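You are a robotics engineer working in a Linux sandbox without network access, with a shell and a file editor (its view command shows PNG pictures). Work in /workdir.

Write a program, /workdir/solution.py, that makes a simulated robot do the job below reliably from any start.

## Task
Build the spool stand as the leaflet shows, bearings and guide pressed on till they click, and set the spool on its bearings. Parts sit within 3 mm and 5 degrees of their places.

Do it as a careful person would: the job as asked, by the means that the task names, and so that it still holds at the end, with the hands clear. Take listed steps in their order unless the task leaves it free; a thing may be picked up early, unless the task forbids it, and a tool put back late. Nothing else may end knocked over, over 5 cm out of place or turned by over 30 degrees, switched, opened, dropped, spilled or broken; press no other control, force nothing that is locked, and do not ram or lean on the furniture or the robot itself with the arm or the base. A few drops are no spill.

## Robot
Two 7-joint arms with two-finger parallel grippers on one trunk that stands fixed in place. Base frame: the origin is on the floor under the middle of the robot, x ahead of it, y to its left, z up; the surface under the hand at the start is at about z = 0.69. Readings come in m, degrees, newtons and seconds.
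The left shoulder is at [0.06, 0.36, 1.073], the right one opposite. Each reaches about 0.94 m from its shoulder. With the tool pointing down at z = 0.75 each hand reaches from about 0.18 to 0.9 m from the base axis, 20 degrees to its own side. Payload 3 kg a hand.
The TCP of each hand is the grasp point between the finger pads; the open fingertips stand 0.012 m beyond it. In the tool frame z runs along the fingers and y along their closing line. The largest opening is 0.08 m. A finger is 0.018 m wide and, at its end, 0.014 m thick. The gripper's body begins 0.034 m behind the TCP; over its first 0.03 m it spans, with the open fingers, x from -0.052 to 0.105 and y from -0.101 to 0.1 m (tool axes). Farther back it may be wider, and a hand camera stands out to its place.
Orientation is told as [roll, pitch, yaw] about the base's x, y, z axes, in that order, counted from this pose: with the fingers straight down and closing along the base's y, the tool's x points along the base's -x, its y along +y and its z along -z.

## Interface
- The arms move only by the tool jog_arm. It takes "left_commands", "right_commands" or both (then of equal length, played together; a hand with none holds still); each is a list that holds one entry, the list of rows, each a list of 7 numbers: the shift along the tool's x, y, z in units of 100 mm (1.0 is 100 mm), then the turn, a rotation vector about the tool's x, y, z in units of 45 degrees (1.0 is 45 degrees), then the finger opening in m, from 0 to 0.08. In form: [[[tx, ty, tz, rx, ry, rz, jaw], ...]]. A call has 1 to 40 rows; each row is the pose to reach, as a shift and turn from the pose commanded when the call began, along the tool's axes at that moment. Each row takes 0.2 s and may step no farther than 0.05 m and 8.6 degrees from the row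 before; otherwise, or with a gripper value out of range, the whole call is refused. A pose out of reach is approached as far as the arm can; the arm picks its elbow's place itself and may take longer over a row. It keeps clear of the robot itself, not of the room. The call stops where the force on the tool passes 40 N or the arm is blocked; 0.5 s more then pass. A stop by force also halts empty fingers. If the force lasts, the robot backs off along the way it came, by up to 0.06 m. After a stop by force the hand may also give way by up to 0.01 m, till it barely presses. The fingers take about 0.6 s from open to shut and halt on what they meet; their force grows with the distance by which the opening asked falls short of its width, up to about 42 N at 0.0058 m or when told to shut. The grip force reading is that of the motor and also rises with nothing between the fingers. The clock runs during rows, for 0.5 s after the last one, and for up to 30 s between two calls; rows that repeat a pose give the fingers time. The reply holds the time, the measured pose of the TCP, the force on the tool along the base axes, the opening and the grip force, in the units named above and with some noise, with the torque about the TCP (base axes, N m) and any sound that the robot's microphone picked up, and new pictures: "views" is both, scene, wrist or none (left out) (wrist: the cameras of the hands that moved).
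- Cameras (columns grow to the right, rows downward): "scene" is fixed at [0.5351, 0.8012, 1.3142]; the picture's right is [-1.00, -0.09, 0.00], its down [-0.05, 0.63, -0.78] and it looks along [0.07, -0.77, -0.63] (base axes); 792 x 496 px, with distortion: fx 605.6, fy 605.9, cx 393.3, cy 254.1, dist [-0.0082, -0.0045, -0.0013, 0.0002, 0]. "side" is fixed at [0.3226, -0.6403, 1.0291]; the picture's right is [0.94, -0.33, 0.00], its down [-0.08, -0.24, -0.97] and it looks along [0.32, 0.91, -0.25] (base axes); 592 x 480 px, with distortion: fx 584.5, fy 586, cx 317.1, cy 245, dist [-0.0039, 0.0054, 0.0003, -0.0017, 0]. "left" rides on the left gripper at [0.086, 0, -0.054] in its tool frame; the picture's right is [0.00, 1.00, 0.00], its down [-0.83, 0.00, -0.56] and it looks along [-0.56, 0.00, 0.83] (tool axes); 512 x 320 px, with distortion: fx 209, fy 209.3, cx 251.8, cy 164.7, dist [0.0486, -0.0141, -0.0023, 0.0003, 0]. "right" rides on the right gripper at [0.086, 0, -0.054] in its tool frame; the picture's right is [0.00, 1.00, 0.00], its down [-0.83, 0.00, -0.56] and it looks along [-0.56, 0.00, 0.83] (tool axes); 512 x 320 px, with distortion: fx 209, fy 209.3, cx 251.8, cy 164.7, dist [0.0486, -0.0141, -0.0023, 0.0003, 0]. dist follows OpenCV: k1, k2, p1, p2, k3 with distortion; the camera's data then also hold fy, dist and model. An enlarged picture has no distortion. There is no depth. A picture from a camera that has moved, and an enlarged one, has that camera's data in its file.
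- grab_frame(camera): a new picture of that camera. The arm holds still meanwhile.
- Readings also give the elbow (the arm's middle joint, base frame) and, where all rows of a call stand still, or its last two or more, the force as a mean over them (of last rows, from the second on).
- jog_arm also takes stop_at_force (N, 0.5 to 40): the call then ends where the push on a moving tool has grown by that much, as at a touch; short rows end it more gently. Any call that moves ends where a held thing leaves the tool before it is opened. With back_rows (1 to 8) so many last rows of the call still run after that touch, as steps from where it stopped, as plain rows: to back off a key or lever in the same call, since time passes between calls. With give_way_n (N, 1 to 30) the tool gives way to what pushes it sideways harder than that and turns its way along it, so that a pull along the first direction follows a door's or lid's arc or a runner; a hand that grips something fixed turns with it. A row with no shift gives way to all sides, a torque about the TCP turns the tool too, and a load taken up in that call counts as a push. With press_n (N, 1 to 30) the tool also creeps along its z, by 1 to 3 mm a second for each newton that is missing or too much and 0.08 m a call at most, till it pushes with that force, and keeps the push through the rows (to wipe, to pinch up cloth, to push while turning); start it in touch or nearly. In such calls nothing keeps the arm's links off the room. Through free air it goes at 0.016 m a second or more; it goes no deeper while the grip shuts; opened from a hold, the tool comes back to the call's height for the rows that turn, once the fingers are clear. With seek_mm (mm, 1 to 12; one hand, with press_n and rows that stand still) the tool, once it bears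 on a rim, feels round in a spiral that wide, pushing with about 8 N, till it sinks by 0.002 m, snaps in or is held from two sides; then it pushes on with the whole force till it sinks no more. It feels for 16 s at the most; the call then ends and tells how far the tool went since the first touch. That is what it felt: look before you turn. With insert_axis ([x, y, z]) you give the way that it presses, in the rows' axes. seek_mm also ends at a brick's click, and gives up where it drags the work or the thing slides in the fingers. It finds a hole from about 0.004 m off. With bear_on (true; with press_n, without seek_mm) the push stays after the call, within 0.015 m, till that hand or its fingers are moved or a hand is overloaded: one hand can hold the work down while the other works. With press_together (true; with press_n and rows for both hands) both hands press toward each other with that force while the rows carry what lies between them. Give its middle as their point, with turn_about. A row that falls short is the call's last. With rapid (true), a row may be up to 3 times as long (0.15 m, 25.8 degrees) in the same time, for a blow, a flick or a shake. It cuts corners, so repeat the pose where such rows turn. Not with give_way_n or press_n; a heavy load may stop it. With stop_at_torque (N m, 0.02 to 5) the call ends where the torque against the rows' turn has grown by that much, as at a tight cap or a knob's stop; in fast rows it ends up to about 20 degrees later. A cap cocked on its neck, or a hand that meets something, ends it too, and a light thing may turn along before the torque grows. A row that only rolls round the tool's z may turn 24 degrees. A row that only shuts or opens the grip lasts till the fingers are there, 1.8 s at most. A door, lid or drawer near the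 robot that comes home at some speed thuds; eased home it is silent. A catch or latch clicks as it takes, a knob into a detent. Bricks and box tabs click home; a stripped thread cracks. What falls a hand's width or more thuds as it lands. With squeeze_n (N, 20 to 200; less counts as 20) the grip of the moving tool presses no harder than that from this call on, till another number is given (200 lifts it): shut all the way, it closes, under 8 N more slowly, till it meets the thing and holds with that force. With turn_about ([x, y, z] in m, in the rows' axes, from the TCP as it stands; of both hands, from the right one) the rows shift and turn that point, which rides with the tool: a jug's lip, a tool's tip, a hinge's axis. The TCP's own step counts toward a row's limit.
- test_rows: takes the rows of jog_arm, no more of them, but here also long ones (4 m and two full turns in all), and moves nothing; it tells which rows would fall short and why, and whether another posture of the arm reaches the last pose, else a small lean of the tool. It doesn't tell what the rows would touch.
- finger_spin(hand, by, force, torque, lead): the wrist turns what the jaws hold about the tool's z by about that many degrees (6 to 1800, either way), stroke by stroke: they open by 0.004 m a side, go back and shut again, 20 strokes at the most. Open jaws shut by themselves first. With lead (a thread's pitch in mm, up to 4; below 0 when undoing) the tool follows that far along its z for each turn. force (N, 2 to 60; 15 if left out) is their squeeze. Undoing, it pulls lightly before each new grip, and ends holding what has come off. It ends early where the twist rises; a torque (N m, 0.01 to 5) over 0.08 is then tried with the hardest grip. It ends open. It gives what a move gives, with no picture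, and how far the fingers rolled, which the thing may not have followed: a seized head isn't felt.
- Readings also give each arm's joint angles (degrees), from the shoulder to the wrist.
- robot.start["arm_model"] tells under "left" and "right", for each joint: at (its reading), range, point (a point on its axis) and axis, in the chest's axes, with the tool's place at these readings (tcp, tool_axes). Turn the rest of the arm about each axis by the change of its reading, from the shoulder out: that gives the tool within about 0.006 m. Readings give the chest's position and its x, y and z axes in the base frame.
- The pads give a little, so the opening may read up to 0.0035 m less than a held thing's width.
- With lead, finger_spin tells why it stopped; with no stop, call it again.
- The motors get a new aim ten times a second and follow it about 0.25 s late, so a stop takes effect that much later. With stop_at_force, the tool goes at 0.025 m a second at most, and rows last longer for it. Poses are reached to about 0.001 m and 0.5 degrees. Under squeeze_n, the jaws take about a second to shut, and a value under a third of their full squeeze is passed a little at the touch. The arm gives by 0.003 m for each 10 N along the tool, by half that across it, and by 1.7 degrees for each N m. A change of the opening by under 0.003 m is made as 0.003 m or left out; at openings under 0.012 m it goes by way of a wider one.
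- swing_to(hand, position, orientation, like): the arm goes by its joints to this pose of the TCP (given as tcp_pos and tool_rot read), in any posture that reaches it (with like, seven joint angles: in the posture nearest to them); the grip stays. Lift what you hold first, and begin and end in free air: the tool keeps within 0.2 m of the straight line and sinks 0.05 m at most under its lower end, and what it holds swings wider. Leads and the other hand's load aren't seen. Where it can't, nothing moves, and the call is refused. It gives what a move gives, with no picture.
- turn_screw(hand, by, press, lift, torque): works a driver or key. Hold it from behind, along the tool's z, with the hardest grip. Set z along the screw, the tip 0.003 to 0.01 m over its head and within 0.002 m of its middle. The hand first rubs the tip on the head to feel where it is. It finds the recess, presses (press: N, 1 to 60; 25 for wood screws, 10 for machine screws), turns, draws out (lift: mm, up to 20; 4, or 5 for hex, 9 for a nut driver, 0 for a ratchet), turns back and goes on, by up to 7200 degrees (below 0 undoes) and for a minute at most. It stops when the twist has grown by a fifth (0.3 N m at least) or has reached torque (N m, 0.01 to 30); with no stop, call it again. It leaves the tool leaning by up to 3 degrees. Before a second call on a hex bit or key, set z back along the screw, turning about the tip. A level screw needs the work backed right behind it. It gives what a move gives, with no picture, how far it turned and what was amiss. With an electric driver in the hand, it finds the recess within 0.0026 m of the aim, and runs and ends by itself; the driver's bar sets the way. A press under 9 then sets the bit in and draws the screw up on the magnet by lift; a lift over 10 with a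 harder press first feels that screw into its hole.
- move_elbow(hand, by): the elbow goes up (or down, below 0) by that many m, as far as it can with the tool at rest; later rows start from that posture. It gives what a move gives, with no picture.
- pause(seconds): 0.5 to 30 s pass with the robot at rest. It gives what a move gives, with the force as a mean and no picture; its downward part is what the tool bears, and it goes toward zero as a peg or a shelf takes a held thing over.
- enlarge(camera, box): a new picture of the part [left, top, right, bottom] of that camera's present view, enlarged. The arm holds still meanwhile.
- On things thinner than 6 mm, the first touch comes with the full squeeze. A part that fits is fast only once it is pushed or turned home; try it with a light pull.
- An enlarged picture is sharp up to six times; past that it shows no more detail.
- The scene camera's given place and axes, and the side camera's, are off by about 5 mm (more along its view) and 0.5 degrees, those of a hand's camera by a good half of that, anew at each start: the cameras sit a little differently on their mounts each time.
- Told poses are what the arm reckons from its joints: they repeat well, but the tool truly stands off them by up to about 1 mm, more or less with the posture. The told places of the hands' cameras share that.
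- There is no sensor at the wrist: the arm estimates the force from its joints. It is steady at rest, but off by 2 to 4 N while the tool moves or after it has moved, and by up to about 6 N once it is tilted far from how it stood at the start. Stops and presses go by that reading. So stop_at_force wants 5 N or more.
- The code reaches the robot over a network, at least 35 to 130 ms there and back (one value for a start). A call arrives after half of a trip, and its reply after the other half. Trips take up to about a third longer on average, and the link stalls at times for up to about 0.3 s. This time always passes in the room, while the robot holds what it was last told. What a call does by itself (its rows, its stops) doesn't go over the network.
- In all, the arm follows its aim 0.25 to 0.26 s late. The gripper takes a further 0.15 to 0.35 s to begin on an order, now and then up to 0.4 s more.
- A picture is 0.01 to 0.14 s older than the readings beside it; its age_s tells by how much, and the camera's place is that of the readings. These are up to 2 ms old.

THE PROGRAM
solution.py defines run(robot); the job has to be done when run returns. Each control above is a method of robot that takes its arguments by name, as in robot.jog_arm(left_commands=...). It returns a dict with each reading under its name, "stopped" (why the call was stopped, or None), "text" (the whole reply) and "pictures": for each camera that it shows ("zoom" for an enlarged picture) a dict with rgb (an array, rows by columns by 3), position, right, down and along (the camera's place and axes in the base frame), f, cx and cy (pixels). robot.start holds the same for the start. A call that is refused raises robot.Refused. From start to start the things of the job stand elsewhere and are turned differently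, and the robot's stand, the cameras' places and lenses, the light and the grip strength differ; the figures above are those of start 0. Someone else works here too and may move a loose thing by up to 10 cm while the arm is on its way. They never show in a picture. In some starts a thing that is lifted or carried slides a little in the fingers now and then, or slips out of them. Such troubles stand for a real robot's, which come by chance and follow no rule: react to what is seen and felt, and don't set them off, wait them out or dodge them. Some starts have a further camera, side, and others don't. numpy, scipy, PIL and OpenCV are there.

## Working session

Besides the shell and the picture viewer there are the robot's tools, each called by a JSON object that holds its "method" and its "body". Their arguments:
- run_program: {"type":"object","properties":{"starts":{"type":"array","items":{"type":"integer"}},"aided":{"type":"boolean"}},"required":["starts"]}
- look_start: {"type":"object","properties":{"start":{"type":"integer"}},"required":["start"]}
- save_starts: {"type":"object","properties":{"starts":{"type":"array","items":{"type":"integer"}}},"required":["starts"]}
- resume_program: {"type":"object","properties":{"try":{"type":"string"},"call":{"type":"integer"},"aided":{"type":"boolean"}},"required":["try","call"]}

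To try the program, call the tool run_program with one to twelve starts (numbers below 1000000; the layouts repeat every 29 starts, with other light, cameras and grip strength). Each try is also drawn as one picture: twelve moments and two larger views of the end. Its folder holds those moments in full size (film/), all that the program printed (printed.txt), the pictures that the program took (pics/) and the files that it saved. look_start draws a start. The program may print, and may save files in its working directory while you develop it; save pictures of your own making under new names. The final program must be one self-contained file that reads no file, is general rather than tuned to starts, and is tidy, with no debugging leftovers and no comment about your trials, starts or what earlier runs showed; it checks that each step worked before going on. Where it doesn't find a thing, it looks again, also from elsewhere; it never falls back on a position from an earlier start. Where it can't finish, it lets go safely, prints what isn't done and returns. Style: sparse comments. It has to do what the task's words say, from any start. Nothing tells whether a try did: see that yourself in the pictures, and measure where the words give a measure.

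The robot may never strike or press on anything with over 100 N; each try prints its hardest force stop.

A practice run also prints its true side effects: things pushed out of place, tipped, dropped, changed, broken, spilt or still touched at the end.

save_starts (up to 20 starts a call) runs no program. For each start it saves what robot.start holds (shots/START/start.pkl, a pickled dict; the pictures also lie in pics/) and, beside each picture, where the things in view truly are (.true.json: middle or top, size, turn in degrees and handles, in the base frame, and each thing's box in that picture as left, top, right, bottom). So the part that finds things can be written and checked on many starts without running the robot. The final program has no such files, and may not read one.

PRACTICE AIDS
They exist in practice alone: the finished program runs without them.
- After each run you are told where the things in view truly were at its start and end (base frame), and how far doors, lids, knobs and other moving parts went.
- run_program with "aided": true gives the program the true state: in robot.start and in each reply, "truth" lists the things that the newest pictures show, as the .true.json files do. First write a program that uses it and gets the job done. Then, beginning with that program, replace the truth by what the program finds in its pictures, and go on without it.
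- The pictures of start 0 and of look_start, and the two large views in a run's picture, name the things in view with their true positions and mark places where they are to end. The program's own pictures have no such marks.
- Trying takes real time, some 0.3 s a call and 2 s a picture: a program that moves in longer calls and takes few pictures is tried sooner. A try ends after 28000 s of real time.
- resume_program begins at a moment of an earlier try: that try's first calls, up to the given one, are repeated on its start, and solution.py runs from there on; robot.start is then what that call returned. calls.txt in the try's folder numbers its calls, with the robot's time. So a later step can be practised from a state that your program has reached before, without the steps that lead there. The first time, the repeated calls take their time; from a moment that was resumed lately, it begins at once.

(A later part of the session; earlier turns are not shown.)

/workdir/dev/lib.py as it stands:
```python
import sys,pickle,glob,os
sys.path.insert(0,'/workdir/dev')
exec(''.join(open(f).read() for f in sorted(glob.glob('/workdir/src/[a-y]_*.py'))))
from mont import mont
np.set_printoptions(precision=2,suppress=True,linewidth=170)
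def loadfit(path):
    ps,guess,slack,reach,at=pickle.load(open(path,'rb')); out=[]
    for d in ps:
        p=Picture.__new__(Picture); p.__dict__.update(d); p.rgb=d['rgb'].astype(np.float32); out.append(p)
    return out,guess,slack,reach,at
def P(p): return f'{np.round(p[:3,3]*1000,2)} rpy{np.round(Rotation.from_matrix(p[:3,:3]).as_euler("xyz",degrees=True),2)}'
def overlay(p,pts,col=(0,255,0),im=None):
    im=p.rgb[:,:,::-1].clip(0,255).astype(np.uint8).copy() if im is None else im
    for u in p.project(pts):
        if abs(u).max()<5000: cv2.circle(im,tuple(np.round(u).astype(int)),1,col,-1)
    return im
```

```bash
cd /workdir; cat dev/x_frame.py dev/x_ins.py dev/t_survey.py dev/x_survey.py; cat tools_summary.py; ls runs
```

```text
def axes(x,z,pos): return pose(np.stack([x,np.cross(z,x),z],1).astype(float),pos)
def run(robot):
    robot=Spy(robot); readings=dict(robot.start)
    L,R=Arm(robot,'left',readings),Arm(robot,'right',readings)
    R.move(hold((0.5,-0.2,1.0),0,15)); R.calibrate()
    R.move(flat(0.45,-0.42,1.0,-20)@DOWN)
    L.move(flat(0.56,0.25,0.95,0)@turn('y',15)@DOWN); L.calibrate(); log(P(L.mount))
    F=tframe(truth(robot,'frame')[0]); bs=truth(robot,'bearing')
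    for k,side in enumerate((1,-1)):
        b=bs[k]; B=flat(*b['centre'][:2],0.709,0)
        L.jaw=0.045
        g=tool(B[:3,3]+UP*0.006,90)
        L.move(*L.route(raised(g,0.02),0.76),rest=2)
        p=L.photo(BEARING.points(B),0.012)
        off=grid(0.008,0.008,0,step=0.7*MM); sc=contrast(p,BEARING,B,off)
        B,s=fit([p],BEARING,B@shift(*off[sc.argmax()]),(0.002,0.002,0.002,0,0,0),0.0015)
        g=tool(B[:3,3]+UP*0.0045,90)
        L.move(g); L.grip(0.0); H=inv(L.pose)@B
        L.move(raised(L.aim,0.03),step=0.01)
        pin=put(F,(side*PIN_X,PIN_Y,PIN_TOP))
        t=tool(pin+UP*0.0115,90)
        L.move(*L.route(raised(t,0.008),0.76),rest=2)
        p=L.photo(BEARING.points(L.pose@H),0.012)
        Bh,s=fit([p],BEARING,p.hand@H,(0.002,0.002,0.002,3,3,0),0.002); H=inv(p.hand)@Bh; log('in hand',P(H))
        p=L.photo(FRAME.points(F))
        F,s=fit([p],FRAME,F,(0.003,0.003,0.002,0.5,0.5,2),0.004)
        pin=put(F,(side*PIN_X,PIN_Y,PIN_TOP))
        t=shift(*(pin+UP*0.007-Bh[:3,3]))@p.hand; log('target',P(t))
        L.move(raised(t,0.002),step=0.003)
        L.move(raised(t,-0.008),step=0.001,stop_at_force=8); snap(L,f'a{k}',pin,0.03)
        L.grip(0.034); L.move(raised(L.aim,0.015)); L.grip(0.009)
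        Bp=F@shift(side*PIN_X,PIN_Y,BEARING_TOP+0.005)
        t=tool(Bp[:3,3]+UP*0.012,90)
        L.move(raised(t,0.003)); snap(L,f'b{k}',pin,0.03)
        L.move(raised(t,-0.02),step=0.001,stop_at_force=33);snap(L,f'c{k}',pin,0.03)
        L.move(raised(L.aim,0.02)); L.grip(0.04)
        Bp=F@shift(side*PIN_X,PIN_Y,BEARING_TOP)
        p=L.photo(FRAME.points(F)); F,s=fit([p],FRAME,F,(0.003,0.003,0.002,0.5,0.5,2),0.004)
        Bp=F@shift(side*PIN_X,PIN_Y,BEARING_TOP)
        p=L.photo(BEARING.points(Bp),0.012); Bp,s=fit([p],BEARING,Bp,(0.002,0.002,0.003,0,0,0),0.003); log('on frame',P(inv(F)@Bp))
    X,Y,Z=np.eye(3); s=1
    EDGE=axes(-s*X,-Z,(0,0.010,0.0095)); END=axes(Y,-s*X,(s*0.05,0.004,0)); FACE=axes(-s*X,-Y,(0,0.024,0))
    L.jaw=0.036
    L.move(*L.route(raised(F@EDGE,0.03),0.76),rest=2)
    F,_=fit([L.photo(FRAME.points(F))],FRAME,F,(0.003,0.003,0.002,0.5,0.5,2),0.004)
    L.move(F@EDGE); L.grip(0); H=inv(L.pose)@F
    M=hold((0.58,0.24,0.82),260,-45)
    L.move(*L.route(M,0.82),rest=2)
    p=L.photo(FRAME.points(L.pose@H)); F1,_=fit([p],FRAME,p.hand@H,(0.003,0.003,0.002,3,3,3),0.004); log('in hand',P(inv(F1)@p.hand))
    R.jaw=0.03
    R.move(*R.route(F1@END@shift(0,0,-0.06),0.95),rest=2); snap(R,'d0')
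    R.move(F1@END,step=0.015); snap(L,'d1'); snap(R,'d2'); R.grip(0); HR=inv(R.pose)@F1
    L.grip(0.036); L.move(L.aim@shift(0,0,-0.09))
    F2=M@inv(FACE)
    R.move(F2@inv(HR)); L.jaw=0.03
    L.move(M@shift(0,0,-0.035),rest=2)
    p=L.photo(FRAME.points(F2)); F2,_=fit([p],FRAME,F2,(0.002,0.002,0.002,2,2,2),0.004)
    L.move(F2@FACE,step=0.015); L.grip(0); H=inv(L.pose)@F2
    R.grip(0.03); R.move(R.aim@shift(0,0,-0.08)); R.move(*R.route(hold((0.45,-0.42,1.0),-20),0.95))
    p=L.photo(FRAME.points(L.pose@H)); F2,_=fit([p],FRAME,p.hand@H,(0.002,0.002,0.002,2,2,2),0.003); log('in hand',P(inv(F2)@p.hand))
    pickle.dump((L.mount,R.mount,H),open('state.pkl','wb'))

def run(robot):
    robot=resumed(robot,0); readings=dict(robot.start)
    L,R=Arm(robot,'left',readings),Arm(robot,'right',readings)
    L.mount,R.mount,H=pickle.load(open('/workdir/runs/011_start0/state.pkl','rb')); L.jaw=0; H0=H
    B=flat(0.7047,0.129,0.706,-111); SEAT=facing(X,-Y,(SLOT_X,SLOT_Y,0))
    L.move(*L.route(raised(B@SEAT@inv(H),0.015),0.82),rest=2)
    e,r=-1,-1; V=np.array([e*0.06,0,r*0.004])
    for dx,dy,dz,dyaw in((0,0,0,0),(1,1,0,0),(-1,-1,0,0),(1,-1,1,0.7),(-1,1,-1,-0.7),(0,0,0,0)):
        p=L.photo(FRAME.points(L.pose@H)); F,_=fit(p,FRAME,p.hand@H,(0.002,0.002,0.001,1,1,2),0.003); H=inv(p.hand)@F; log('in hand',P(inv(H)))
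        p=L.photo(BASE.points(B)); B,_=fit(p,BASE,flat(*B[:3,3],bearing_of(B[:3,0])),(0.003,0.003,0.002,0.5,0.5,2),0.004)
        S=B@shift(dx*MM,dy*MM,dz*MM)@SEAT@turn('y',dyaw)
        def at(du,dw,y,roll,pitch): return S@shift(*V+np.array([e*du,y,r*dw])*MM)@turn('x',r*roll)@turn('z',-e*pitch)@shift(*-V)@inv(H)
        L.move(at(-2.5,-2.5,5,12,4)); log('off',dx,dy,dz,dyaw)
        L.move(at(-2.5,-2.5,-1.2,12,4),step=0.0015,touching=True,rest=0)
        L.move(at(1.3,1.2,-2.2,12,4),step=0.001,touching=True,rest=0)
        L.move(*[at(1.3,1.2,-2.2-2.3*k/6,12-2*k,4) for k in range(1,7)],touching=True,rest=0)
        L.move(*[at(1.3,1.0,-4.5-1.5*k/6,0,4-k/1.5) for k in range(1,7)],touching=True,rest=0); log('MID',P(inv(B@SEAT)@L.pose@H))
        L.move(at(1.0,0.8,-18,0,0),step=0.001,stop_at_force=10); log('END',P(inv(B@SEAT)@L.pose@H))
        L.move(raised(L.aim,at(0,0,15,0,0)[2,3]-L.pose[2,3]),step=0.003,rest=2)
from lib import *
import json,time
def startpics(n):
    st=pickle.load(open(f'/workdir/shots/{n}/start.pkl','rb')); out=[]
    for h in('left','right'):
        r=dict(st['pictures'][h]); K=np.array([[r['f'],0,r['cx']],[0,r.get('fy',r['f']),r['cy']],[0,0,1]]); K2=K.copy(); K2[1,1]=r['f']
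        r['rgb']=cv2.undistort(r['rgb'],K,np.array(r['dist']),None,K2)
        a=Arm(type('R',(),{'start':st}),h,st); p=Picture(r,a.pose,CAMERA); p=Picture(r,a.pose,CAMERA,white_point(p,0.69)); p.hide_fingers(0.08); out.append(p)
    return out
def truths(n):
    T={}
    for f in glob.glob(f'/workdir/shots/{n}/pics/*.true.json'):
        for t in json.load(open(f))['things']: T[t['name'],tuple(t['centre'])]=t
    return list(T.values())
def ortho(pics,things,hull=None):
    g=np.stack(np.meshgrid(np.arange(0.65,-0.45,-0.003),np.arange(1.1,0.38,-0.003)),-1)[...,::-1]; g=np.concatenate([g,0*g[...,:1]+0.69],-1)
    a,b=[p.sample(p.project(g)) for p in pics]; im=np.where((g[...,1]>0.05)[...,None],a,b)[:,:,::-1].clip(0,255).astype(np.uint8).copy()
    px=lambda P_:np.stack([(0.65-P_[:,1])/0.003,(1.1-P_[:,0])/0.003],1).round().astype(np.int32)
    for t in things:
        c=t.cloud
        if t.kind=='leaflet': c=c[c[:,2]<0.7]
        cv2.polylines(im,[cv2.convexHull(px(c))],True,(0,0,255) if t.kind=='leaflet' else (0,255,0),1)
    if hull is not None: cv2.polylines(im,[px(hull.points[hull.vertices])],True,(255,0,255),1)
    return im
if __name__=='__main__':
    ims=[]; LF={}
    for n in map(int,sys.argv[1:]):
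        pics=startpics(n); t0=time.time(); S=Survey(pics,0.69); th=S.leaflet(); t1=time.time(); th+=S.spool(); th+=S.base(); th+=S.frames(2); b=S.board(); th+=b; th+=S.guide(bearing_of(b[0].at[:3,0]) if b else -90); hull=S.top()
        T=truths(n); out=[]
        for k in('spool','base','frame','board','guide'):
            for t in T:
                if k in t['name'] and 'cradle' not in t['name']:
                    c=[x for x in th if x.kind==k]
                    if not c: out.append(k+' MISSING'); continue
                    cen=lambda x:put(x.at,(0,0.025,0) if k=='frame' else (0,0,0))
                    x=min(c,key=lambda x:np.linalg.norm(cen(x)[:2]-t['centre'][:2])); e=np.linalg.norm(cen(x)[:2]-t['centre'][:2])*1000; dy=wrap(bearing_of(x.at[:3,0])-t['yaw'])
                    if e>12 or abs(dy)>5: out.append(f'{k} {e:.0f} {dy:.0f}')
        lf=[x for x in th if x.kind=='leaflet']; LF[n]=[x.at for x in lf]
        print(n,f'{t1-t0:.1f} {time.time()-t1:.1f}',[(x.place[:2].round(3).tolist(),round(bearing_of(x.at[:3,0]))) for x in lf],out)
        ims.append(ortho(pics,th,hull))
    mont(ims[:12],'/workdir/pics/a.png',4)
    if len(LF)>20: pickle.dump(LF,open('/workdir/dev/leaflets.pkl','wb'))

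import pickle
def run(robot):
    readings=dict(robot.start); out={'start':{k:v for k,v in robot.start.items() if k!='pictures'},'pics':[], 'truth':list(robot.start['truth'])}
    enlarge=robot.enlarge
    class R:
        start=robot.start
        def __getattr__(s,k): return getattr(robot,k)
        def enlarge(s,**k):
            r=enlarge(**k); out['truth']+=r['truth']; out['pics'].append((k,r['pictures']['zoom'],{a:b for a,b in readings.items() if a not in('pictures','arm_model')})); return r
    L,Rt=Arm(R(),'left',readings),Arm(R(),'right',readings)
    for a,y in((L,0.22),(Rt,-0.10)):
        a.move(flat(0.56,y,1.04,0)@turn('y',15)@DOWN,rest=2)
        print(a.name,a.read('joint angles'),a.solve(a.aim)[0].round(1),a.solve(a.aim)[2])
    for a in(L,Rt):
        try: a.calibrate()
        except Trouble as e: print(e)
        d=a.mount; print((d[:3,3]-CAMERA[:3,3])*1000,np.degrees(untwist(inv(CAMERA)@d)[3:]))
        a.photo()
    pickle.dump(out,open('out.pkl','wb'))
import json,pickle,glob,numpy as np
for s in range(29):
    d=pickle.load(open(f'shots/{s}/start.pkl','rb'))
    T={}
    for f in glob.glob(f'shots/{s}/pics/*.true.json'):
        for t in json.load(open(f))['things']:
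            T[(t['name'],tuple(t['centre']))]=t
    print('--',s,d['left_tcp_pos'],d['left_tool_rot'],d['right_tcp_pos'],d['right_tool_rot'],list(d['pictures']),d['pictures']['scene']['position'],d['chest position'])
    print('   ',' | '.join(f"{t['name'].split()[-1]} {t['centre']} {t['yaw']:.0f}" for t in sorted(T.values(),key=lambda t:t['name']) if t['name'] not in('ball bearing','spool cradle')))
sz={}
for s in range(29):
    for f in glob.glob(f'shots/{s}/pics/*.true.json'):
        for t in json.load(open(f))['things']:
            sz.setdefault(t['name'],set()).add(tuple(t['size']))
print(sz)
003_start0
004_start0
005_start0
006_start10
006_start16
006_start6
007_start0
008_start0
009_start0
009_start1
010_start0
011_start0
012_start0
013_start0
014_start25
015_start25
```

View /workdir/start0/pics/000_scene.png

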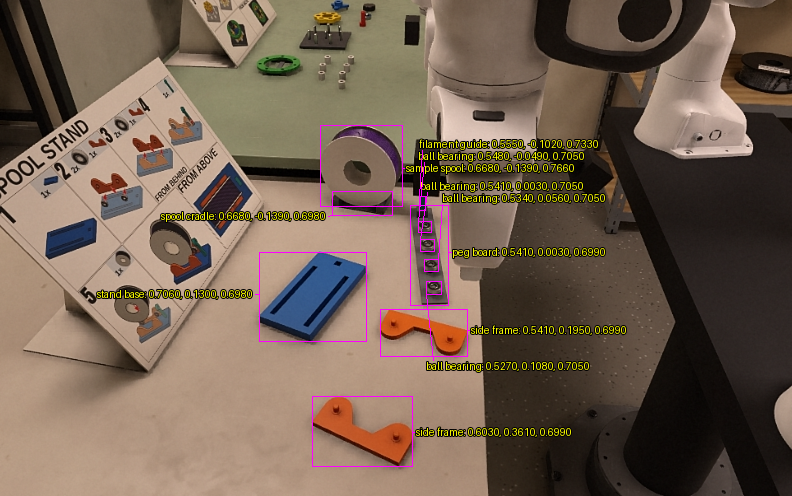

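```bash
cd /workdir; python3 tools_summary.py; cat shots/0/pics/000_scene.true.json | head -120
```

```text
-- 0 [0.4995, 0.3591, 0.9964] [0.0, 0.0, -0.1] [0.5421, -0.1598, 0.9402] [0.0, 0.0, 0.0] ['scene', 'right', 'left', 'side'] [0.5351 0.8012 1.3142] [-0.0001, -0.0, 1.0728]
    guide [0.555, -0.102, 0.733] -82 | board [0.541, 0.003, 0.699] -82 | spool [0.668, -0.139, 0.766] -11 | frame [0.541, 0.195, 0.699] -16 | frame [0.603, 0.361, 0.699] 157 | base [0.706, 0.13, 0.698] -111
-- 1 [0.4899, 0.3245, 0.9611] [0.0, 0.0, 0.0] [0.5349, -0.1801, 0.9682] [0.0, 0.0, 0.0] ['scene', 'right', 'left', 'side'] [ 0.8166 -0.4064  1.539 ] [0.0, -0.0001, 1.073]
    guide [0.568, -0.048, 0.733] -86 | board [0.561, 0.058, 0.699] -86 | spool [0.763, -0.164, 0.766] -19 | frame [0.581, 0.32, 0.699] 69 | frame [0.739, 0.278, 0.699] 94 | base [0.752, 0.034, 0.698] 53
-- 2 [0.6256, 0.1332, 1.032] [0.0, 0.0, 0.0] [0.4572, -0.3108, 0.9321] [-0.1, 0.0, 0.2] ['scene', 'right', 'left', 'side'] [ 1.0125 -0.3904  1.496 ] [-0.0001, 0.0, 1.0729]
    guide [0.548, -0.211, 0.733] -97 | board [0.561, -0.106, 0.699] -97 | spool [0.756, -0.287, 0.766] 10 | frame [0.576, 0.258, 0.699] -101 | frame [0.79, 0.088, 0.699] 58 | base [0.767, -0.094, 0.698] 90
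-- 3 [0.5253, 0.2012, 1.0257] [0.0, 0.0, 0.0] [0.5889, -0.2393, 0.9785] [0.0, 0.0, 0.0] ['scene', 'right', 'left', 'side'] [0.1267 0.4784 1.2968] [-0.0, 0.0, 1.073]
    guide [0.6, -0.242, 0.733] -83 | board [0.588, -0.137, 0.699] -83 | spool [0.749, -0.245, 0.766] -7 | frame [0.575, 0.225, 0.699] 25 | frame [0.801, 0.201, 0.699] 97 | base [0.764, -0.048, 0.698] 90
-- 4 [0.5883, 0.3029, 0.9591] [0.0, 0.1, -0.1] [0.6259, -0.1615, 1.0253] [0.0, 0.0, 0.0] ['scene', 'right', 'left', 'side'] [0.6885 0.7901 1.3292] [-0.0, -0.0, 1.073]
    guide [0.61, -0.062, 0.733] -86 | board [0.603, 0.043, 0.699] -86 | spool [0.746, -0.135, 0.766] -8 | frame [0.609, 0.29, 0.699] -84 | frame [0.819, 0.317, 0.699] -95 | base [0.772, 0.064, 0.698] 122
-- 5 [0.543, 0.4346, 0.9778] [0.0, 0.0, 0.0] [0.5321, -0.1752, 0.9591] [0.0, -0.1, 0.0] ['scene', 'right', 'left', 'side'] [ 0.5906 -0.3695  1.5282] [0.0, 0.0001, 1.073]
    guide [0.636, -0.078, 0.733] -83 | board [0.622, 0.027, 0.699] -83 | spool [0.768, -0.08, 0.766] 1 | frame [0.583, 0.298, 0.699] 66 | frame [0.717, 0.348, 0.699] 8 | base [0.816, 0.171, 0.698] 132
-- 6 [0.5149, 0.22, 0.9546] [0.0, 0.0, 0.0] [0.5767, -0.2057, 1.0326] [0.0, 0.0, 0.0] ['scene', 'right', 'left', 'side'] [ 0.4011 -0.6444  1.2974] [0.0001, 0.0, 1.073]
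    guide [0.56, -0.191, 0.733] -89 | board [0.558, -0.085, 0.699] -89 | spool [0.697, -0.184, 0.766] -27 | frame [0.507, 0.163, 0.699] -105 | frame [0.662, 0.179, 0.699] 18 | base [0.711, 0.027, 0.698] -171
-- 7 [0.6117, 0.3214, 0.9455] [0.0, 0.0, -0.1] [0.4956, -0.2414, 1.0296] [0.0, -0.1, 0.0] ['scene', 'right', 'left', 'side'] [ 0.1706 -0.8541  1.4774] [0.0, 0.0, 1.073]
    guide [0.583, -0.145, 0.733] -96 | board [0.594, -0.04, 0.699] -96 | spool [0.733, -0.226, 0.766] -10 | frame [0.639, 0.234, 0.699] -76 | frame [0.777, 0.171, 0.699] -70 | base [0.772, -0.007, 0.698] -68
-- 8 [0.6242, 0.301, 0.9668] [0.0, 0.0, 0.0] [0.5174, -0.2341, 0.9815] [0.0, 0.1, 0.0] ['scene', 'right', 'left', 'side'] [1.1094 0.4819 1.3819] [0.0, 0.0001, 1.0728]
    guide [0.619, -0.155, 0.733] -102 | board [0.641, -0.051, 0.699] -102 | spool [0.807, -0.09, 0.766] -22 | frame [0.627, 0.285, 0.699] 101 | frame [0.766, 0.285, 0.699] 90 | base [0.796, 0.066, 0.698] 139
-- 9 [0.5127, 0.3985, 0.9776] [0.0, 0.0, 0.0] [0.6014, -0.1402, 0.9472] [0.0, 0.0, 0.0] ['scene', 'right', 'left', 'side'] [1.0899 0.293  1.4772] [0.0, 0.0, 1.073]
    guide [0.547, -0.024, 0.733] -85 | board [0.539, 0.082, 0.699] -85 | roller [0.765, -0.489, 0.749] -90 | spool [0.657, -0.064, 0.766] 4 | frame [0.554, 0.362, 0.699] -120 | frame [0.707, 0.27, 0.699] 38 | base [0.689, 0.125, 0.698] -11
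-- 10 [0.5001, 0.2652, 0.9806] [0.0, 0.1, 0.1] [0.5759, -0.165, 0.9796] [0.0, 0.0, 0.0] ['scene', 'right', 'left', 'side'] [0.5438 0.8231 1.3075] [0.0, 0.0, 1.073]
    guide [0.58, -0.116, 0.733] -90 | board [0.58, -0.01, 0.699] -90 | spool [0.779, -0.057, 0.766] -8 | frame [0.591, 0.372, 0.699] 46 | frame [0.672, 0.22, 0.699] 155 | base [0.736, 0.056, 0.698] 10
-- 11 [0.4441, 0.2679, 1.0333] [0.0, 0.0, 0.0] [0.6397, -0.1253, 0.9967] [0.0, 0.0, 0.1] ['scene', 'right', 'left', 'side'] [0.4414 0.7466 1.3205] [0.0001, -0.0, 1.0729]
    guide [0.65, -0.053, 0.733] -82 | leaflet [0.961, 0.057, 0.823] -91 | board [0.635, 0.052, 0.699] -82 | spool [0.769, -0.118, 0.766] -2 | frame [0.637, 0.295, 0.699] -91 | frame [0.744, 0.309, 0.699] -86 | base [0.755, 0.096, 0.698] -87
-- 12 [0.6156, 0.253, 0.9989] [0.0, -0.1, -0.1] [0.6095, -0.2039, 1.0208] [0.0, 0.0, 0.0] ['scene', 'right', 'left', 'side'] [0.2166 0.931  1.4984] [0.0001, -0.0001, 1.0729]
    guide [0.63, -0.2, 0.733] -89 | board [0.628, -0.094, 0.699] -89 | spool [0.748, -0.149, 0.766] 13 | frame [0.642, 0.294, 0.699] -91 | frame [0.8, 0.223, 0.699] 61 | base [0.799, 0.036, 0.698] 87
-- 13 [0.6404, 0.1941, 0.9716] [0.0, 0.0, 0.0] [0.5094, -0.3166, 1.0062] [-0.2, -0.2, 0.1] ['scene', 'right', 'left', 'side'] [ 0.4889 -0.8326  1.7296] [0.0, -0.0001, 1.0729]
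    guide [0.632, -0.242, 0.733] -87 | board [0.626, -0.136, 0.699] -87 | spool [0.775, -0.268, 0.766] -9 | frame [0.601, 0.175, 0.699] -93 | frame [0.748, 0.109, 0.699] -135 | base [0.798, -0.074, 0.698] -147
-- 14 [0.598, 0.1848, 1.0393] [0.0, 0.0, 0.0] [0.5369, -0.3475, 0.9615] [0.0, 0.0, 0.0] ['scene', 'right', 'left', 'side'] [ 1.0813 -0.4996  1.4427] [-0.0, -0.0001, 1.0731]
    guide [0.575, -0.212, 0.733] -95 | board [0.584, -0.106, 0.699] -95 | spool [0.776, -0.228, 0.766] -16 | frame [0.575, 0.138, 0.699] -79 | frame [0.809, 0.136, 0.699] -127 | base [0.743, -0.065, 0.698] -143
-- 15 [0.5144, 0.2241, 1.0247] [0.0, 0.0, 0.0] [0.6166, -0.2737, 0.9941] [0.0, 0.0, -0.1] ['scene', 'right', 'left', 'side'] [0.5496 0.4437 1.5127] [0.0001, -0.0001, 1.0731]
    guide [0.651, -0.23, 0.733] -95 | board [0.661, -0.124, 0.699] -95 | spool [0.815, -0.254, 0.766] -19 | frame [0.641, 0.193, 0.699] -96 | frame [0.728, 0.201, 0.699] -86 | base [0.809, -0.104, 0.698] 159
-- 16 [0.5598, 0.2786, 0.9455] [0.0, 0.0, 0.0] [0.6551, -0.1407, 1.0] [0.0, 0.0, 0.0] ['scene', 'right', 'left', 'side'] [ 0.2572 -0.4893  1.2622] [-0.0, 0.0001, 1.0728]
    guide [0.575, -0.05, 0.733] -97 | board [0.587, 0.056, 0.699] -97 | spool [0.766, -0.084, 0.766] -4 | frame [0.587, 0.303, 0.699] 114 | frame [0.724, 0.253, 0.699] -80 | base [0.731, 0.044, 0.698] 22
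-- 17 [0.6586, 0.1977, 1.0001] [0.0, 0.1, 0.0] [0.4867, -0.1965, 0.9453] [0.0, 0.0, 0.0] ['scene', 'right', 'left', 'side'] [ 1.1465 -0.2858  1.4045] [-0.0001, -0.0001, 1.073]
    guide [0.595, -0.203, 0.733] -98 | board [0.61, -0.098, 0.699] -98 | spool [0.757, -0.187, 0.766] -29 | frame [0.571, 0.193, 0.699] -99 | frame [0.738, 0.217, 0.699] -72 | base [0.758, -0.029, 0.698] -36
-- 18 [0.5215, 0.2935, 1.0175] [0.0, -0.1, -0.1] [0.5618, -0.1201, 0.9683] [0.0, 0.1, 0.0] ['scene', 'right', 'left', 'side'] [0.2949 1.0056 1.5139] [-0.0001, 0.0001, 1.0731]
    guide [0.593, -0.092, 0.733] -93 | board [0.599, 0.014, 0.699] -93 | spool [0.753, -0.048, 0.766] -14 | frame [0.772, 0.248, 0.699] -86 | frame [0.648, 0.3, 0.699] -67 | base [0.739, 0.076, 0.698] -165
-- 19 [0.4799, 0.2711, 1.0347] [0.0, 0.0, 0.0] [0.4788, -0.0773, 0.9583] [-0.1, 0.0, 0.0] ['scene', 'right', 'left', 'side'] [0.4581 0.6305 1.4649] [0.0001, 0.0001, 1.073]
    guide [0.694, -0.043, 0.733] -74 | board [0.665, 0.059, 0.699] -74 | spool [0.819, -0.039, 0.766] 4 | frame [0.618, 0.299, 0.699] -107 | frame [0.707, 0.276, 0.699] 87 | base [0.818, 0.196, 0.698] 107
-- 20 [0.6135, 0.3013, 0.9669] [0.0, 0.0, 0.0] [0.6462, -0.2425, 0.9597] [0.0, 0.0, 0.1] ['scene', 'right', 'left', 'side'] [0.0951 0.5625 1.3388] [0.0, 0.0001, 1.073]
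    guide [0.529, -0.153, 0.733] -87 | board [0.524, -0.047, 0.699] -87 | roller [0.765, -0.539, 0.749] -90 | roller [0.771, -0.591, 0.749] -90 | roller [0.821, -0.587, 0.749] -90 | spool [0.645, -0.133, 0.766] 11 | frame [0.608, 0.337, 0.699] -94 | frame [0.649, 0.198, 0.699] -43 | base [0.698, 0.027, 0.698] 23
-- 21 [0.578, 0.241, 0.9335] [0.0, 0.0, 0.0] [0.5652, -0.1952, 1.0034] [0.0, 0.0, 0.0] ['scene', 'right', 'left', 'side'] [1.0997 0.2326 1.465 ] [-0.0001, -0.0, 1.0731]
    guide [0.52, -0.151, 0.733] -110 | board [0.556, -0.052, 0.699] -110 | spool [0.711, -0.074, 0.766] -12 | frame [0.501, 0.276, 0.699] -94 | frame [0.639, 0.319, 0.699] 87 | base [0.725, 0.087, 0.698] -73
-- 22 [0.5341, 0.1876, 0.9393] [0.0, -0.1, 0.0] [0.5817, -0.2688, 1.0146] [0.0, 0.0, 0.0] ['scene', 'right', 'left', 'side'] [ 0.82   -0.5964  1.3692] [-0.0, -0.0, 1.0727]
    guide [0.648, -0.182, 0.733] -93 | board [0.653, -0.076, 0.699] -93 | spool [0.861, -0.14, 0.766] -1 | frame [0.719, 0.351, 0.699] -83 | frame [0.819, 0.211, 0.699] -16 | base [0.791, 0.024, 0.698] 108
-- 23 [0.4878, 0.2894, 1.0373] [0.0, 0.0, 0.0] [0.649, -0.1866, 0.9597] [0.0, 0.0, 0.0] ['scene', 'right', 'left', 'side'] [ 0.2723 -0.2274  1.5283] [0.0001, -0.0001, 1.0731]
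    guide [0.567, -0.047, 0.733] -89 | board [0.565, 0.059, 0.699] -89 | roller [0.815, -0.539, 0.749] -90 | spool [0.716, -0.013, 0.766] -26 | frame [0.605, 0.353, 0.699] 95 | frame [0.759, 0.288, 0.699] -146 | base [0.759, 0.142, 0.698] 161
-- 24 [0.5404, 0.3237, 0.9642] [0.0, 0.0, -0.1] [0.667, -0.1504, 1.0388] [0.0, 0.0, 0.0] ['scene', 'right', 'left', 'side'] [ 1.036  -0.2294  1.4662] [-0.0002, -0.0, 1.073]
    guide [0.601, -0.039, 0.733] -91 | board [0.604, 0.067, 0.699] -91 | spool [0.795, -0.087, 0.766] 1 | frame [0.648, 0.334, 0.699] 66 | frame [0.778, 0.297, 0.699] 94 | base [0.814, 0.097, 0.698] -104
-- 25 [0.5349, 0.223, 0.9422] [0.0, 0.0, 0.0] [0.6298, -0.2626, 0.9639] [0.0, -0.1, 0.0] ['scene', 'right', 'left', 'side'] [1.2042 0.1834 1.4502] [0.0002, 0.0001, 1.0731]
    guide [0.544, -0.183, 0.733] -91 | board [0.545, -0.077, 0.699] -91 | roller [0.815, -0.589, 0.749] -90 | spool [0.762, -0.17, 0.766] 0 | frame [0.595, 0.349, 0.699] -70 | frame [0.645, 0.085, 0.699] -90 | base [0.782, 0.087, 0.698] 108
-- 26 [0.6054, 0.2747, 1.013] [0.0, 0.0, -0.1] [0.5636, -0.2887, 1.0246] [0.0, 0.1, 0.0] ['scene', 'right', 'left', 'side'] [1.3552 0.3021 1.3412] [0.0001, 0.0001, 1.0731]
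    guide [0.687, -0.192, 0.733] -86 | board [0.68, -0.086, 0.699] -86 | spool [0.819, -0.149, 0.766] 19 | frame [0.681, 0.137, 0.699] -117 | frame [0.767, 0.309, 0.699] 102 | base [0.804, 0.016, 0.698] -100
-- 27 [0.5543, 0.2921, 0.9882] [0.1, 0.1, 0.0] [0.5389, -0.1791, 0.9373] [0.0, 0.0, 0.0] ['scene', 'right', 'left', 'side'] [ 0.5538 -0.4161  1.5334] [0.0, 0.0, 1.0729]
    guide [0.669, -0.196, 0.733] -93 | board [0.675, -0.09, 0.699] -93 | spool [0.84, -0.177, 0.766] 25 | frame [0.684, 0.156, 0.699] -91 | frame [0.706, 0.312, 0.699] -8 | base [0.79, 0.11, 0.698] -79
-- 28 [0.5486, 0.2777, 1.0385] [0.0, 0.0, 0.0] [0.5239, -0.1311, 1.0174] [0.0, 0.0, 0.0] ['scene', 'right', 'left', 'side'] [0.4918 0.7834 1.2717] [-0.0, -0.0, 1.0728]
    guide [0.624, -0.108, 0.733] -83 | board [0.611, -0.003, 0.699] -83 | spool [0.747, -0.061, 0.766] 6 | frame [0.576, 0.281, 0.699] -93 | frame [0.779, 0.284, 0.699] -92 | base [0.795, 0.107, 0.698] 84
{'stand base': {(0.168, 0.086, 0.016)}, 'side frame': {(0.12, 0.05, 0.018)}, 'sample spool': {(0.14, 0.14, 0.046)}, 'ball bearing': {(0.022, 0.022, 0.007)}, 'filament guide': {(0.01, 0.022, 0.078)}, 'spool cradle': {(0.1, 0.06, 0.016)}, 'peg board': {(0.256, 0.04, 0.018)}, 'roller': {(0.016, 0.016, 0.018)}, 'leaflet': {(0.42, 0.193, 0.265)}}
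{"time_s": 0.0, "things": [{"name": "stand base", "centre": [0.706, 0.13, 0.698], "size": [0.168, 0.086, 0.016], "yaw": -111.0, "tilt": 0, "foot_top_z": [0.69, 0.706], "box": [259, 252, 366, 341]}, {"name": "side frame", "centre": [0.541, 0.195, 0.699], "size": [0.12, 0.05, 0.018], "yaw": -16.0, "tilt": 0, "foot_top_z": [0.69, 0.707], "box": [380, 309, 467, 356]}, {"name": "side frame", "centre": [0.603, 0.361, 0.699], "size": [0.12, 0.05, 0.018], "yaw": 157.0, "tilt": 0, "foot_top_z": [0.69, 0.707], "box": [312, 396, 412, 466]}, {"name": "sample spool", "centre": [0.668, -0.139, 0.766], "size": [0.14, 0.14, 0.046], "yaw": -11.0, "tilt": 90, "foot_top_z": [0.696, 0.836], "box": [320, 125, 402, 206]}, {"name": "ball bearing", "centre": [0.527, 0.108, 0.705], "size": [0.022, 0.022, 0.007], "yaw": -82.0, "tilt": 0, "foot_top_z": [0.702, 0.709], "box": [426, 281, 441, 294]}, {"name": "ball bearing", "centre": [0.534, 0.056, 0.705], "size": [0.022, 0.022, 0.007], "yaw": -82.0, "tilt": 0, "foot_top_z": [0.702, 0.709], "box": [424, 259, 438, 271]}, {"name": "ball bearing", "centre": [0.541, 0.003, 0.705], "size": [0.022, 0.022, 0.007], "yaw": -82.0, "tilt": 0, "foot_top_z": [0.702, 0.709], "box": [420, 239, 434, 251]}, {"name": "ball bearing", "centre": [0.548, -0.049, 0.705], "size": [0.022, 0.022, 0.007], "yaw": -82.0, "tilt": 0, "foot_top_z": [0.702, 0.709], "box": [418, 221, 431, 232]}, {"name": "filament guide", "centre": [0.555, -0.102, 0.733], "size": [0.01, 0.022, 0.078], "yaw": -82.0, "tilt": 0, "foot_top_z": [0.694, 0.772], "box": [419, 196, 425, 210]}, {"name": "spool cradle", "centre": [0.668, -0.139, 0.698], "size": [0.1, 0.06, 0.016], "yaw": -11.0, "tilt": 0, "foot_top_z": [0.69, 0.706], "box": [332, 191, 392, 215]}, {"name": "peg board", "centre": [0.541, 0.003,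 0.699], "size": [0.256, 0.04, 0.018], "yaw": -82.0, "tilt": 0, "foot_top_z": [0.69, 0.708], "box": [410, 205, 448, 305]}]}
```

```bash
cd /workdir; for d in runs/003* runs/004* runs/005* runs/006_start6 runs/007*; do echo "== $d"; ls $d | head -20; head -c 1500 $d/printed.txt; done
```

```text
== runs/003_start0
base.png
base_z.png
board.png
board_z.png
calls.txt
film
film.png
frame.png
frame_z.png
leaf.png
leaf1.png
leaf2.png
leaf3.png
leaf4.png
out.pkl
pics
printed.txt
scene_z.png
side_z.png
side_z2.png
time: 2.2
left_tcp_pos: [0.4996, 0.3588, 0.9962]
left_tool_rot: [0.0, 0.0, -0.1]
left_ft_force: [0.5, -0.4, 0.0]
left_moment: [-0.06, 0.04, -0.1]
left_gripper_width: 0.08
left_gripper_force: 0.1
left_joint angles: [-1.7, -12.6, 1.8, 144.7, 0.6, 48.0, -0.4]
left_elbow: [0.071, 0.3581, 1.399]
right_tcp_pos: [0.4492, -0.3997, 1.0]
right_tool_rot: [0.1, 0.0, 0.0]
right_ft_force: [-0.4, -0.4, 1.4]
right_moment: [0.29, 0.16, -0.17]
right_gripper_width: 0.08
right_gripper_force: 0.0
right_joint angles: [3.6, -22.0, -9.6, 152.7, -4.7, 49.1, -2.2]
right_elbow: [0.018, -0.3769, 1.396]
right joints allow a turn about the tool's z of: [130.0, -250.0]
chest position: [-0.0001, -0.0, 1.0728]
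chest axes: [[1.0, -0.0001, -0.0001], [0.0001, 1.0, 0.0], [0.0001, 0.0, 1.0]]
time: 5.0
left_tcp_pos: [0.6995, 0.0602, 0.9201]
left_tool_rot: [-0.2, -24.9, 0.3]
left_ft_force: [-0.7, 0.1, 1.4]
left_moment: [-0.11, 0.1, -0.15]
left_gripper_width: 0.08
left_gripper_force: 0.0
left_joint angles: [22.3, 29.8, 3.0, 106.8, -30.1, 23.3, 50.5]
left_elbow: [0.27, 0.2691, 1.306]
right_tcp_pos: [0.449, -0.4002, 1.0001]
right_tool_rot: [0.0, 0.0, -0.1]
right_ft_force: [-0.3, -0.3, 1.8]
right_moment: [0.18, 0.1, -0.02]
right_gripper_width: 0.08
right_gripper_force: 0.1
right_joint angles: [3.6, -22.0, -9.6, 152.8, -4.7, 49.1, -2.2]
right_elbow: [0.0181, -0.3762, 1.396]
left joints allow a turn about the tool's z of: [280.0, -120.0]
chest position: [-0.0001, -0.0, 1.0728]
chest axes: [[1.0, -0.0001, 0.0001], [0.0001== runs/004_start0
base0.png
base1.png
base2.png
base3.png
base4.png
base5.png
base6.png
base7.png
base_full.png
base_raw.png
basez2.png
basez4.png
bear0.png
bear1.png
bear2.png
board0.png
board1.png
board2.png
calls.txt
film
right go [ 0.45 -0.4   1.  ] err [-0.7  0.4 -0.1] [0.  0.1 0. ] [-0.6, -0.5, 1.7] 0.08 None [3.6, -22.0, -9.6, 152.7, -4.7, 49.1, -2.2]
[0.4494, -0.3995, 0.9999] [0.0, 0.0, 0.0] [-0.7, -0.5, 1.3]
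[0.4494, -0.3995, 0.9999] [0.0, 0.0, 0.0] [-0.7, -0.3, 1.4]
[0.4494, -0.3995, 0.9999] [0.0, 0.0, 0.0] [-0.7, -0.3, 1.5]
[0.4494, -0.3995, 0.9999] [0.0, 0.0, 0.0] [-0.5, -0.5, 1.4]
time: 6.9
left_tcp_pos: [0.4995, 0.3591, 0.9963]
left_tool_rot: [0.0, 0.0, -0.1]
left_ft_force: [0.3, -0.3, 0.0]
left_mean force: [0.25, -0.32, 0.02]
left_moment: [-0.05, 0.01, -0.11]
left_gripper_width: 0.08
left_gripper_force: 0.1
left_joint angles: [-1.7, -12.7, 1.8, 144.7, 0.6, 48.0, -0.4]
left_elbow: [0.071, 0.3581, 1.399]
right_tcp_pos: [0.4494, -0.3995, 0.9999]
right_tool_rot: [0.0, 0.0, 0.0]
right_ft_force: [-0.5, -0.5, 1.4]
right_mean force: [-0.62, -0.44, 1.39]
right_moment: [0.29, 0.13, -0.17]
right_gripper_width: 0.08
right_gripper_force: 0.0
right_joint angles: [3.6, -22.0, -9.6, 152.7, -4.7, 49.1, -2.2]
right_elbow: [0.0179, -0.3757, 1.3961]
chest position: [-0.0001, -0.0, 1.0728]
chest axes: [[1.0, 0.0, 0.0], [0.0, 1.0, 0.0], [0.0, 0.0, 1.0]]
{'stopped': None, 'text': 'left hand would fall short: row 3 (row 3: the arm is stretched; short by 0.244 m and 0.0 degrees; no clear posture reaches the last pose from here)', 'left hand would fall short': 'row 3 (row 3: the arm is stretched; short by 0.244 m and 0.0 degrees; no clear posture reaches the last pose from here)', 'truth': [{'name': 'stand == runs/005_start0
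basefeet.png
calls.txt
drag1.png
drag2.png
film
film.png
hand0.png
hand1.png
hand2.png
handz0.png
handz1.png
handz2.png
out.pkl
pics
printed.txt
slotend.png
socket.png
solution.py
right go [ 0.45 -0.3   1.  ] err [-0.1  0.  -0.1] [0. 0. 0.] [-0.5, 0.0, 1.3] 0.08 None [10.9, -21.1, -2.2, 152.2, -1.1, 48.9, 9.6]
left go [0.45 0.14 0.98] err [0.1 0.3 0.2] [-0.1  0.1  0.1] [1.1, -0.5, 0.0] 0.0299 None [10.6, -10.1, 18.9, 144.2, 4.7, 45.5, 26.0]
right go [ 0.44   -0.0671  1.0911] err [-0.1 -0.1  0.2] [ 0.2 -0.   0. ] [0.3, -3.5, -1.1] 0.08 None [81.1, -32.8, -50.4, 149.2, 48.3, 30.8, -99.0]
left go [0.45 0.14 0.98] err [0.1 0.5 0.2] [-0.1   0.1   0.09] [-1.5, 0.3, 0.3] 0.0299 None [10.6, -10.1, 18.9, 144.2, 4.7, 45.5, 26.0]
left go [0.45 0.14 0.98] err [-0.2  0.1  0.4] [ 0.1   0.2  -0.01] [-0.4, -0.1, -0.3] 0.0299 None [18.7, -9.7, 10.7, 144.1, 2.6, 45.7, -62.5]
left go [0.45 0.14 0.98] err [0.  0.6 0.4] [ 0.1  -0.2   0.29] [-1.1, -0.4, -0.2] 0.0299 None [26.4, -9.7, 3.0, 144.4, 0.5, 45.2, -150.7]
left go [0.45 0.2  0.98] err [-0.1  0.2 -0.1] [-0.2  0.  -0.2] [0.6, 0.5, 0.1] 0.0299 None [14.7, -14.2, 7.6, 149.0, 2.9, 45.1, -70.1]
right go [ 0.45 -0.3   1.  ] err [0.1 0.2 0.1] [ 0.   0.  -0.2] [1.1, -0.6, 0.7] 0.08 None [10.0, -21.1, -1.2, 152.2, -0.5, 48.9, 9.3]
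left go [0.6 0.2 0.9] err [ 0.1  0.  -0.2] [-0.19  0.07  0.1 ] [-0.4, -1.3, -0.6] 0.0795 None [11.3, 16.6, 5.2, 124.4, -2.0, 39.1, -93.1]
left go [0.6529 0.0701 0.742 ] err [0.1 0.2 0.3] [-0.28  0.11  0.1 ] [-0.5, -0.4, -0.4] 0.0795 None [21.0, 48.2, 5.2, 98.2, -6.5, 33.8, -80.9]
left go [0.6608 0.0114 0.742 ] err [-0.   0.2  0.1] [-0.28  0.11  0.1 ] [-1.1, 1.3, 0.4] 0.0795 None [25.1, 53.2, 5.7, 88== runs/006_start6
calls.txt
film
film.png
left_base0.png
left_base1.png
left_base2.png
left_base3.png
left_base4.png
left_base5.png
left_fing0.png
left_fing40.png
left_fing80.png
out.pkl
pics
printed.txt
right_base0.png
right_base1.png
right_base2.png
right_base3.png
right_base4.png
right go [ 0.45 -0.4   1.  ] err [-0.3  0.2 -0.4] [0. 0. 0.] [-0.3, -0.1, -0.4] 0.0799 None [1.6, -21.8, -7.6, 152.7, -3.7, 48.9, -2.9]
left go [0.6  0.1  0.95] err [-0.4  0.2  0.3] [0. 0. 0.] [-0.5, -1.5, -0.9] 0.0799 None [15.2, 17.0, 11.0, 115.1, -4.3, 48.3, 28.6]
left go [0.677 0.027 0.852] err [-0.2  0.2 -0.1] [0. 0. 0.] [1.4, -0.2, -0.4] 0.0799 None [20.6, 42.2, 9.2, 90.0, -8.3, 48.5, 33.0]
left go [0.5918 0.027  0.8934] err [ 0.  -0.2 -0.1] [-0.  -0.  -0.2] [-0.8, 1.0, -0.8] 0.0799 None [40.6, 22.6, -9.6, 123.0, -35.8, 16.2, 65.0]
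left go [0.704  0.0391 0.892 ] err [-0.6  0.4  0.2] [-0.27  0.07  0.2 ] [1.1, 0.5, -0.8] 0.0799 None [10.8, 43.3, 20.2, 83.9, -16.4, 55.6, -24.6]
left go [0.7062 0.0138 0.9078] err [-0.1 -0.2  0.4] [-0.03 -0.09  0.12] [0.6, 0.0, 0.1] 0.0799 None [1.4, 47.7, 33.7, 80.3, -17.0, 57.3, -75.3]
left go [0.6891 0.001  0.892 ] err [0.6 0.8 0.5] [-0.15  0.13 -0.2 ] [1.4, 1.4, -0.4] 0.0799 None [30.3, 42.4, -0.9, 82.3, 0.9, 55.3, 78.9]
left go [0.6463 0.027  0.9379] err [0.6 0.  0.3] [ 0.  -0.1  0.2] [-0.3, 0.0, -1.0] 0.0799 None [20.6, 35.2, 9.8, 86.7, -0.9, 67.2, 29.7]
left go [0.6  0.1  0.95] err [-0.1  0.8  0. ] [-0.1  0.2  0.1] [1.2, 0.4, -0.3] 0.0799 None [17.8, 17.0, 8.2, 114.9, -3.0, 48.4, 27.7]
left go [0.6  0.1  0.95] err [-0.1  0.7  0. ] [-0.1  0.2  0.1] [1.2, 0.4, -0.2] 0.0799 None [17.8, 17.0, 8.2, 114.9, -3.0, 48.5, 27.7]
left go [0.6  0.1  0.95] err [-0.1  0.7  0. ] [-0.1  0.2  0.1] [1.1, 0.4, -0.2] 0.0401 None [17.8, 17.0, 8.2, 114.9, -== runs/007_start0
calls.txt
film
film.png
pics
printed.txt
solution.py
right go [ 0.45 -0.4   1.  ] err [-0.6  0.2  0. ] [0. 0. 0.] [-0.8, -0.5, 1.6] 0.08 None [3.6, -22.0, -9.6, 152.7, -4.7, 49.1, -2.2]
left go [0.6  0.15 0.9 ] err [ 0.2 -0.4 -0.2] [ 0.14  0.01 -0.1 ] [-0.2, 0.0, 1.2] 0.08 None [11.4, 19.1, 10.1, 120.7, -5.3, 40.7, 74.9]
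BASE [0.706, 0.13, 0.698] -111.0
left go [0.6727 0.0372 0.8   ] err [ 0.  -0.6 -0.3] [ 0.04  0.09 -0.2 ] [0.1, 0.0, 0.3] 0.0499 None [23.3, 46.0, 5.3, 91.5, -5.6, 42.8, 99.9]
left go [0.6727 0.0372 0.706 ] err [ 0.2  0.3 -0.1] [ 0.   0.  -0.1] [0.3, -0.1, -0.1] 0.0499 None [24.3, 57.6, 4.0, 86.2, -5.7, 36.5, 99.9]
left go [0.6727 0.1032 0.706 ] err [ 0.2  0.1 -0.2] [ 0.   0.  -0.1] [-0.3, -0.1, 0.4] 0.0499 None [19.4, 53.5, 3.5, 94.5, -5.4, 32.1, 94.8]
left go [0.6727 0.0992 0.706 ] err [-0.3 -0.2  0.2] [ 0.09 -0.04 -0.1 ] [-1.1, 1.2, -0.9] 0.0499 None [19.8, 53.7, 3.5, 94.2, -5.3, 32.3, 95.2]
left go [0.6727 0.0992 0.806 ] err [-0.3  0.2 -0.1] [ 0.   0.  -0.2] [0.2, 0.3, 0.1] 0.0499 None [18.1, 41.2, 5.4, 99.4, -5.6, 39.6, 95.3]
BASE [0.715, 0.188, 0.698] -111.0
left go [0.7  0.15 0.85] err [0.  0.5 0.1] [0.01 0.14 0.  ] [-1.3, -0.8, 0.0] 0.0499 None [-6.1, 41.6, 27.8, 97.0, -24.8, 47.8, -17.3]
left go [0.7118 0.1168 0.8   ] err [ 0.4  0.2 -0.1] [0.18 0.08 0.1 ] [-1.0, 0.6, 0.0] 0.08 None [-18.4, 53.3, 38.4, 103.0, -24.8, 19.6, -39.6]
left go [0.7118 0.1168 0.7087] err [-0.6 -0.   0.2] [0.18 0.08 0.1 ] [-0.4, -1.7, -0.5] 0.08 None [-13.4, 64.0, 32.5, 96.7, -26.8, 14.0, -40.9]
left go [0.7184 0.1925 0.7087] err
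```

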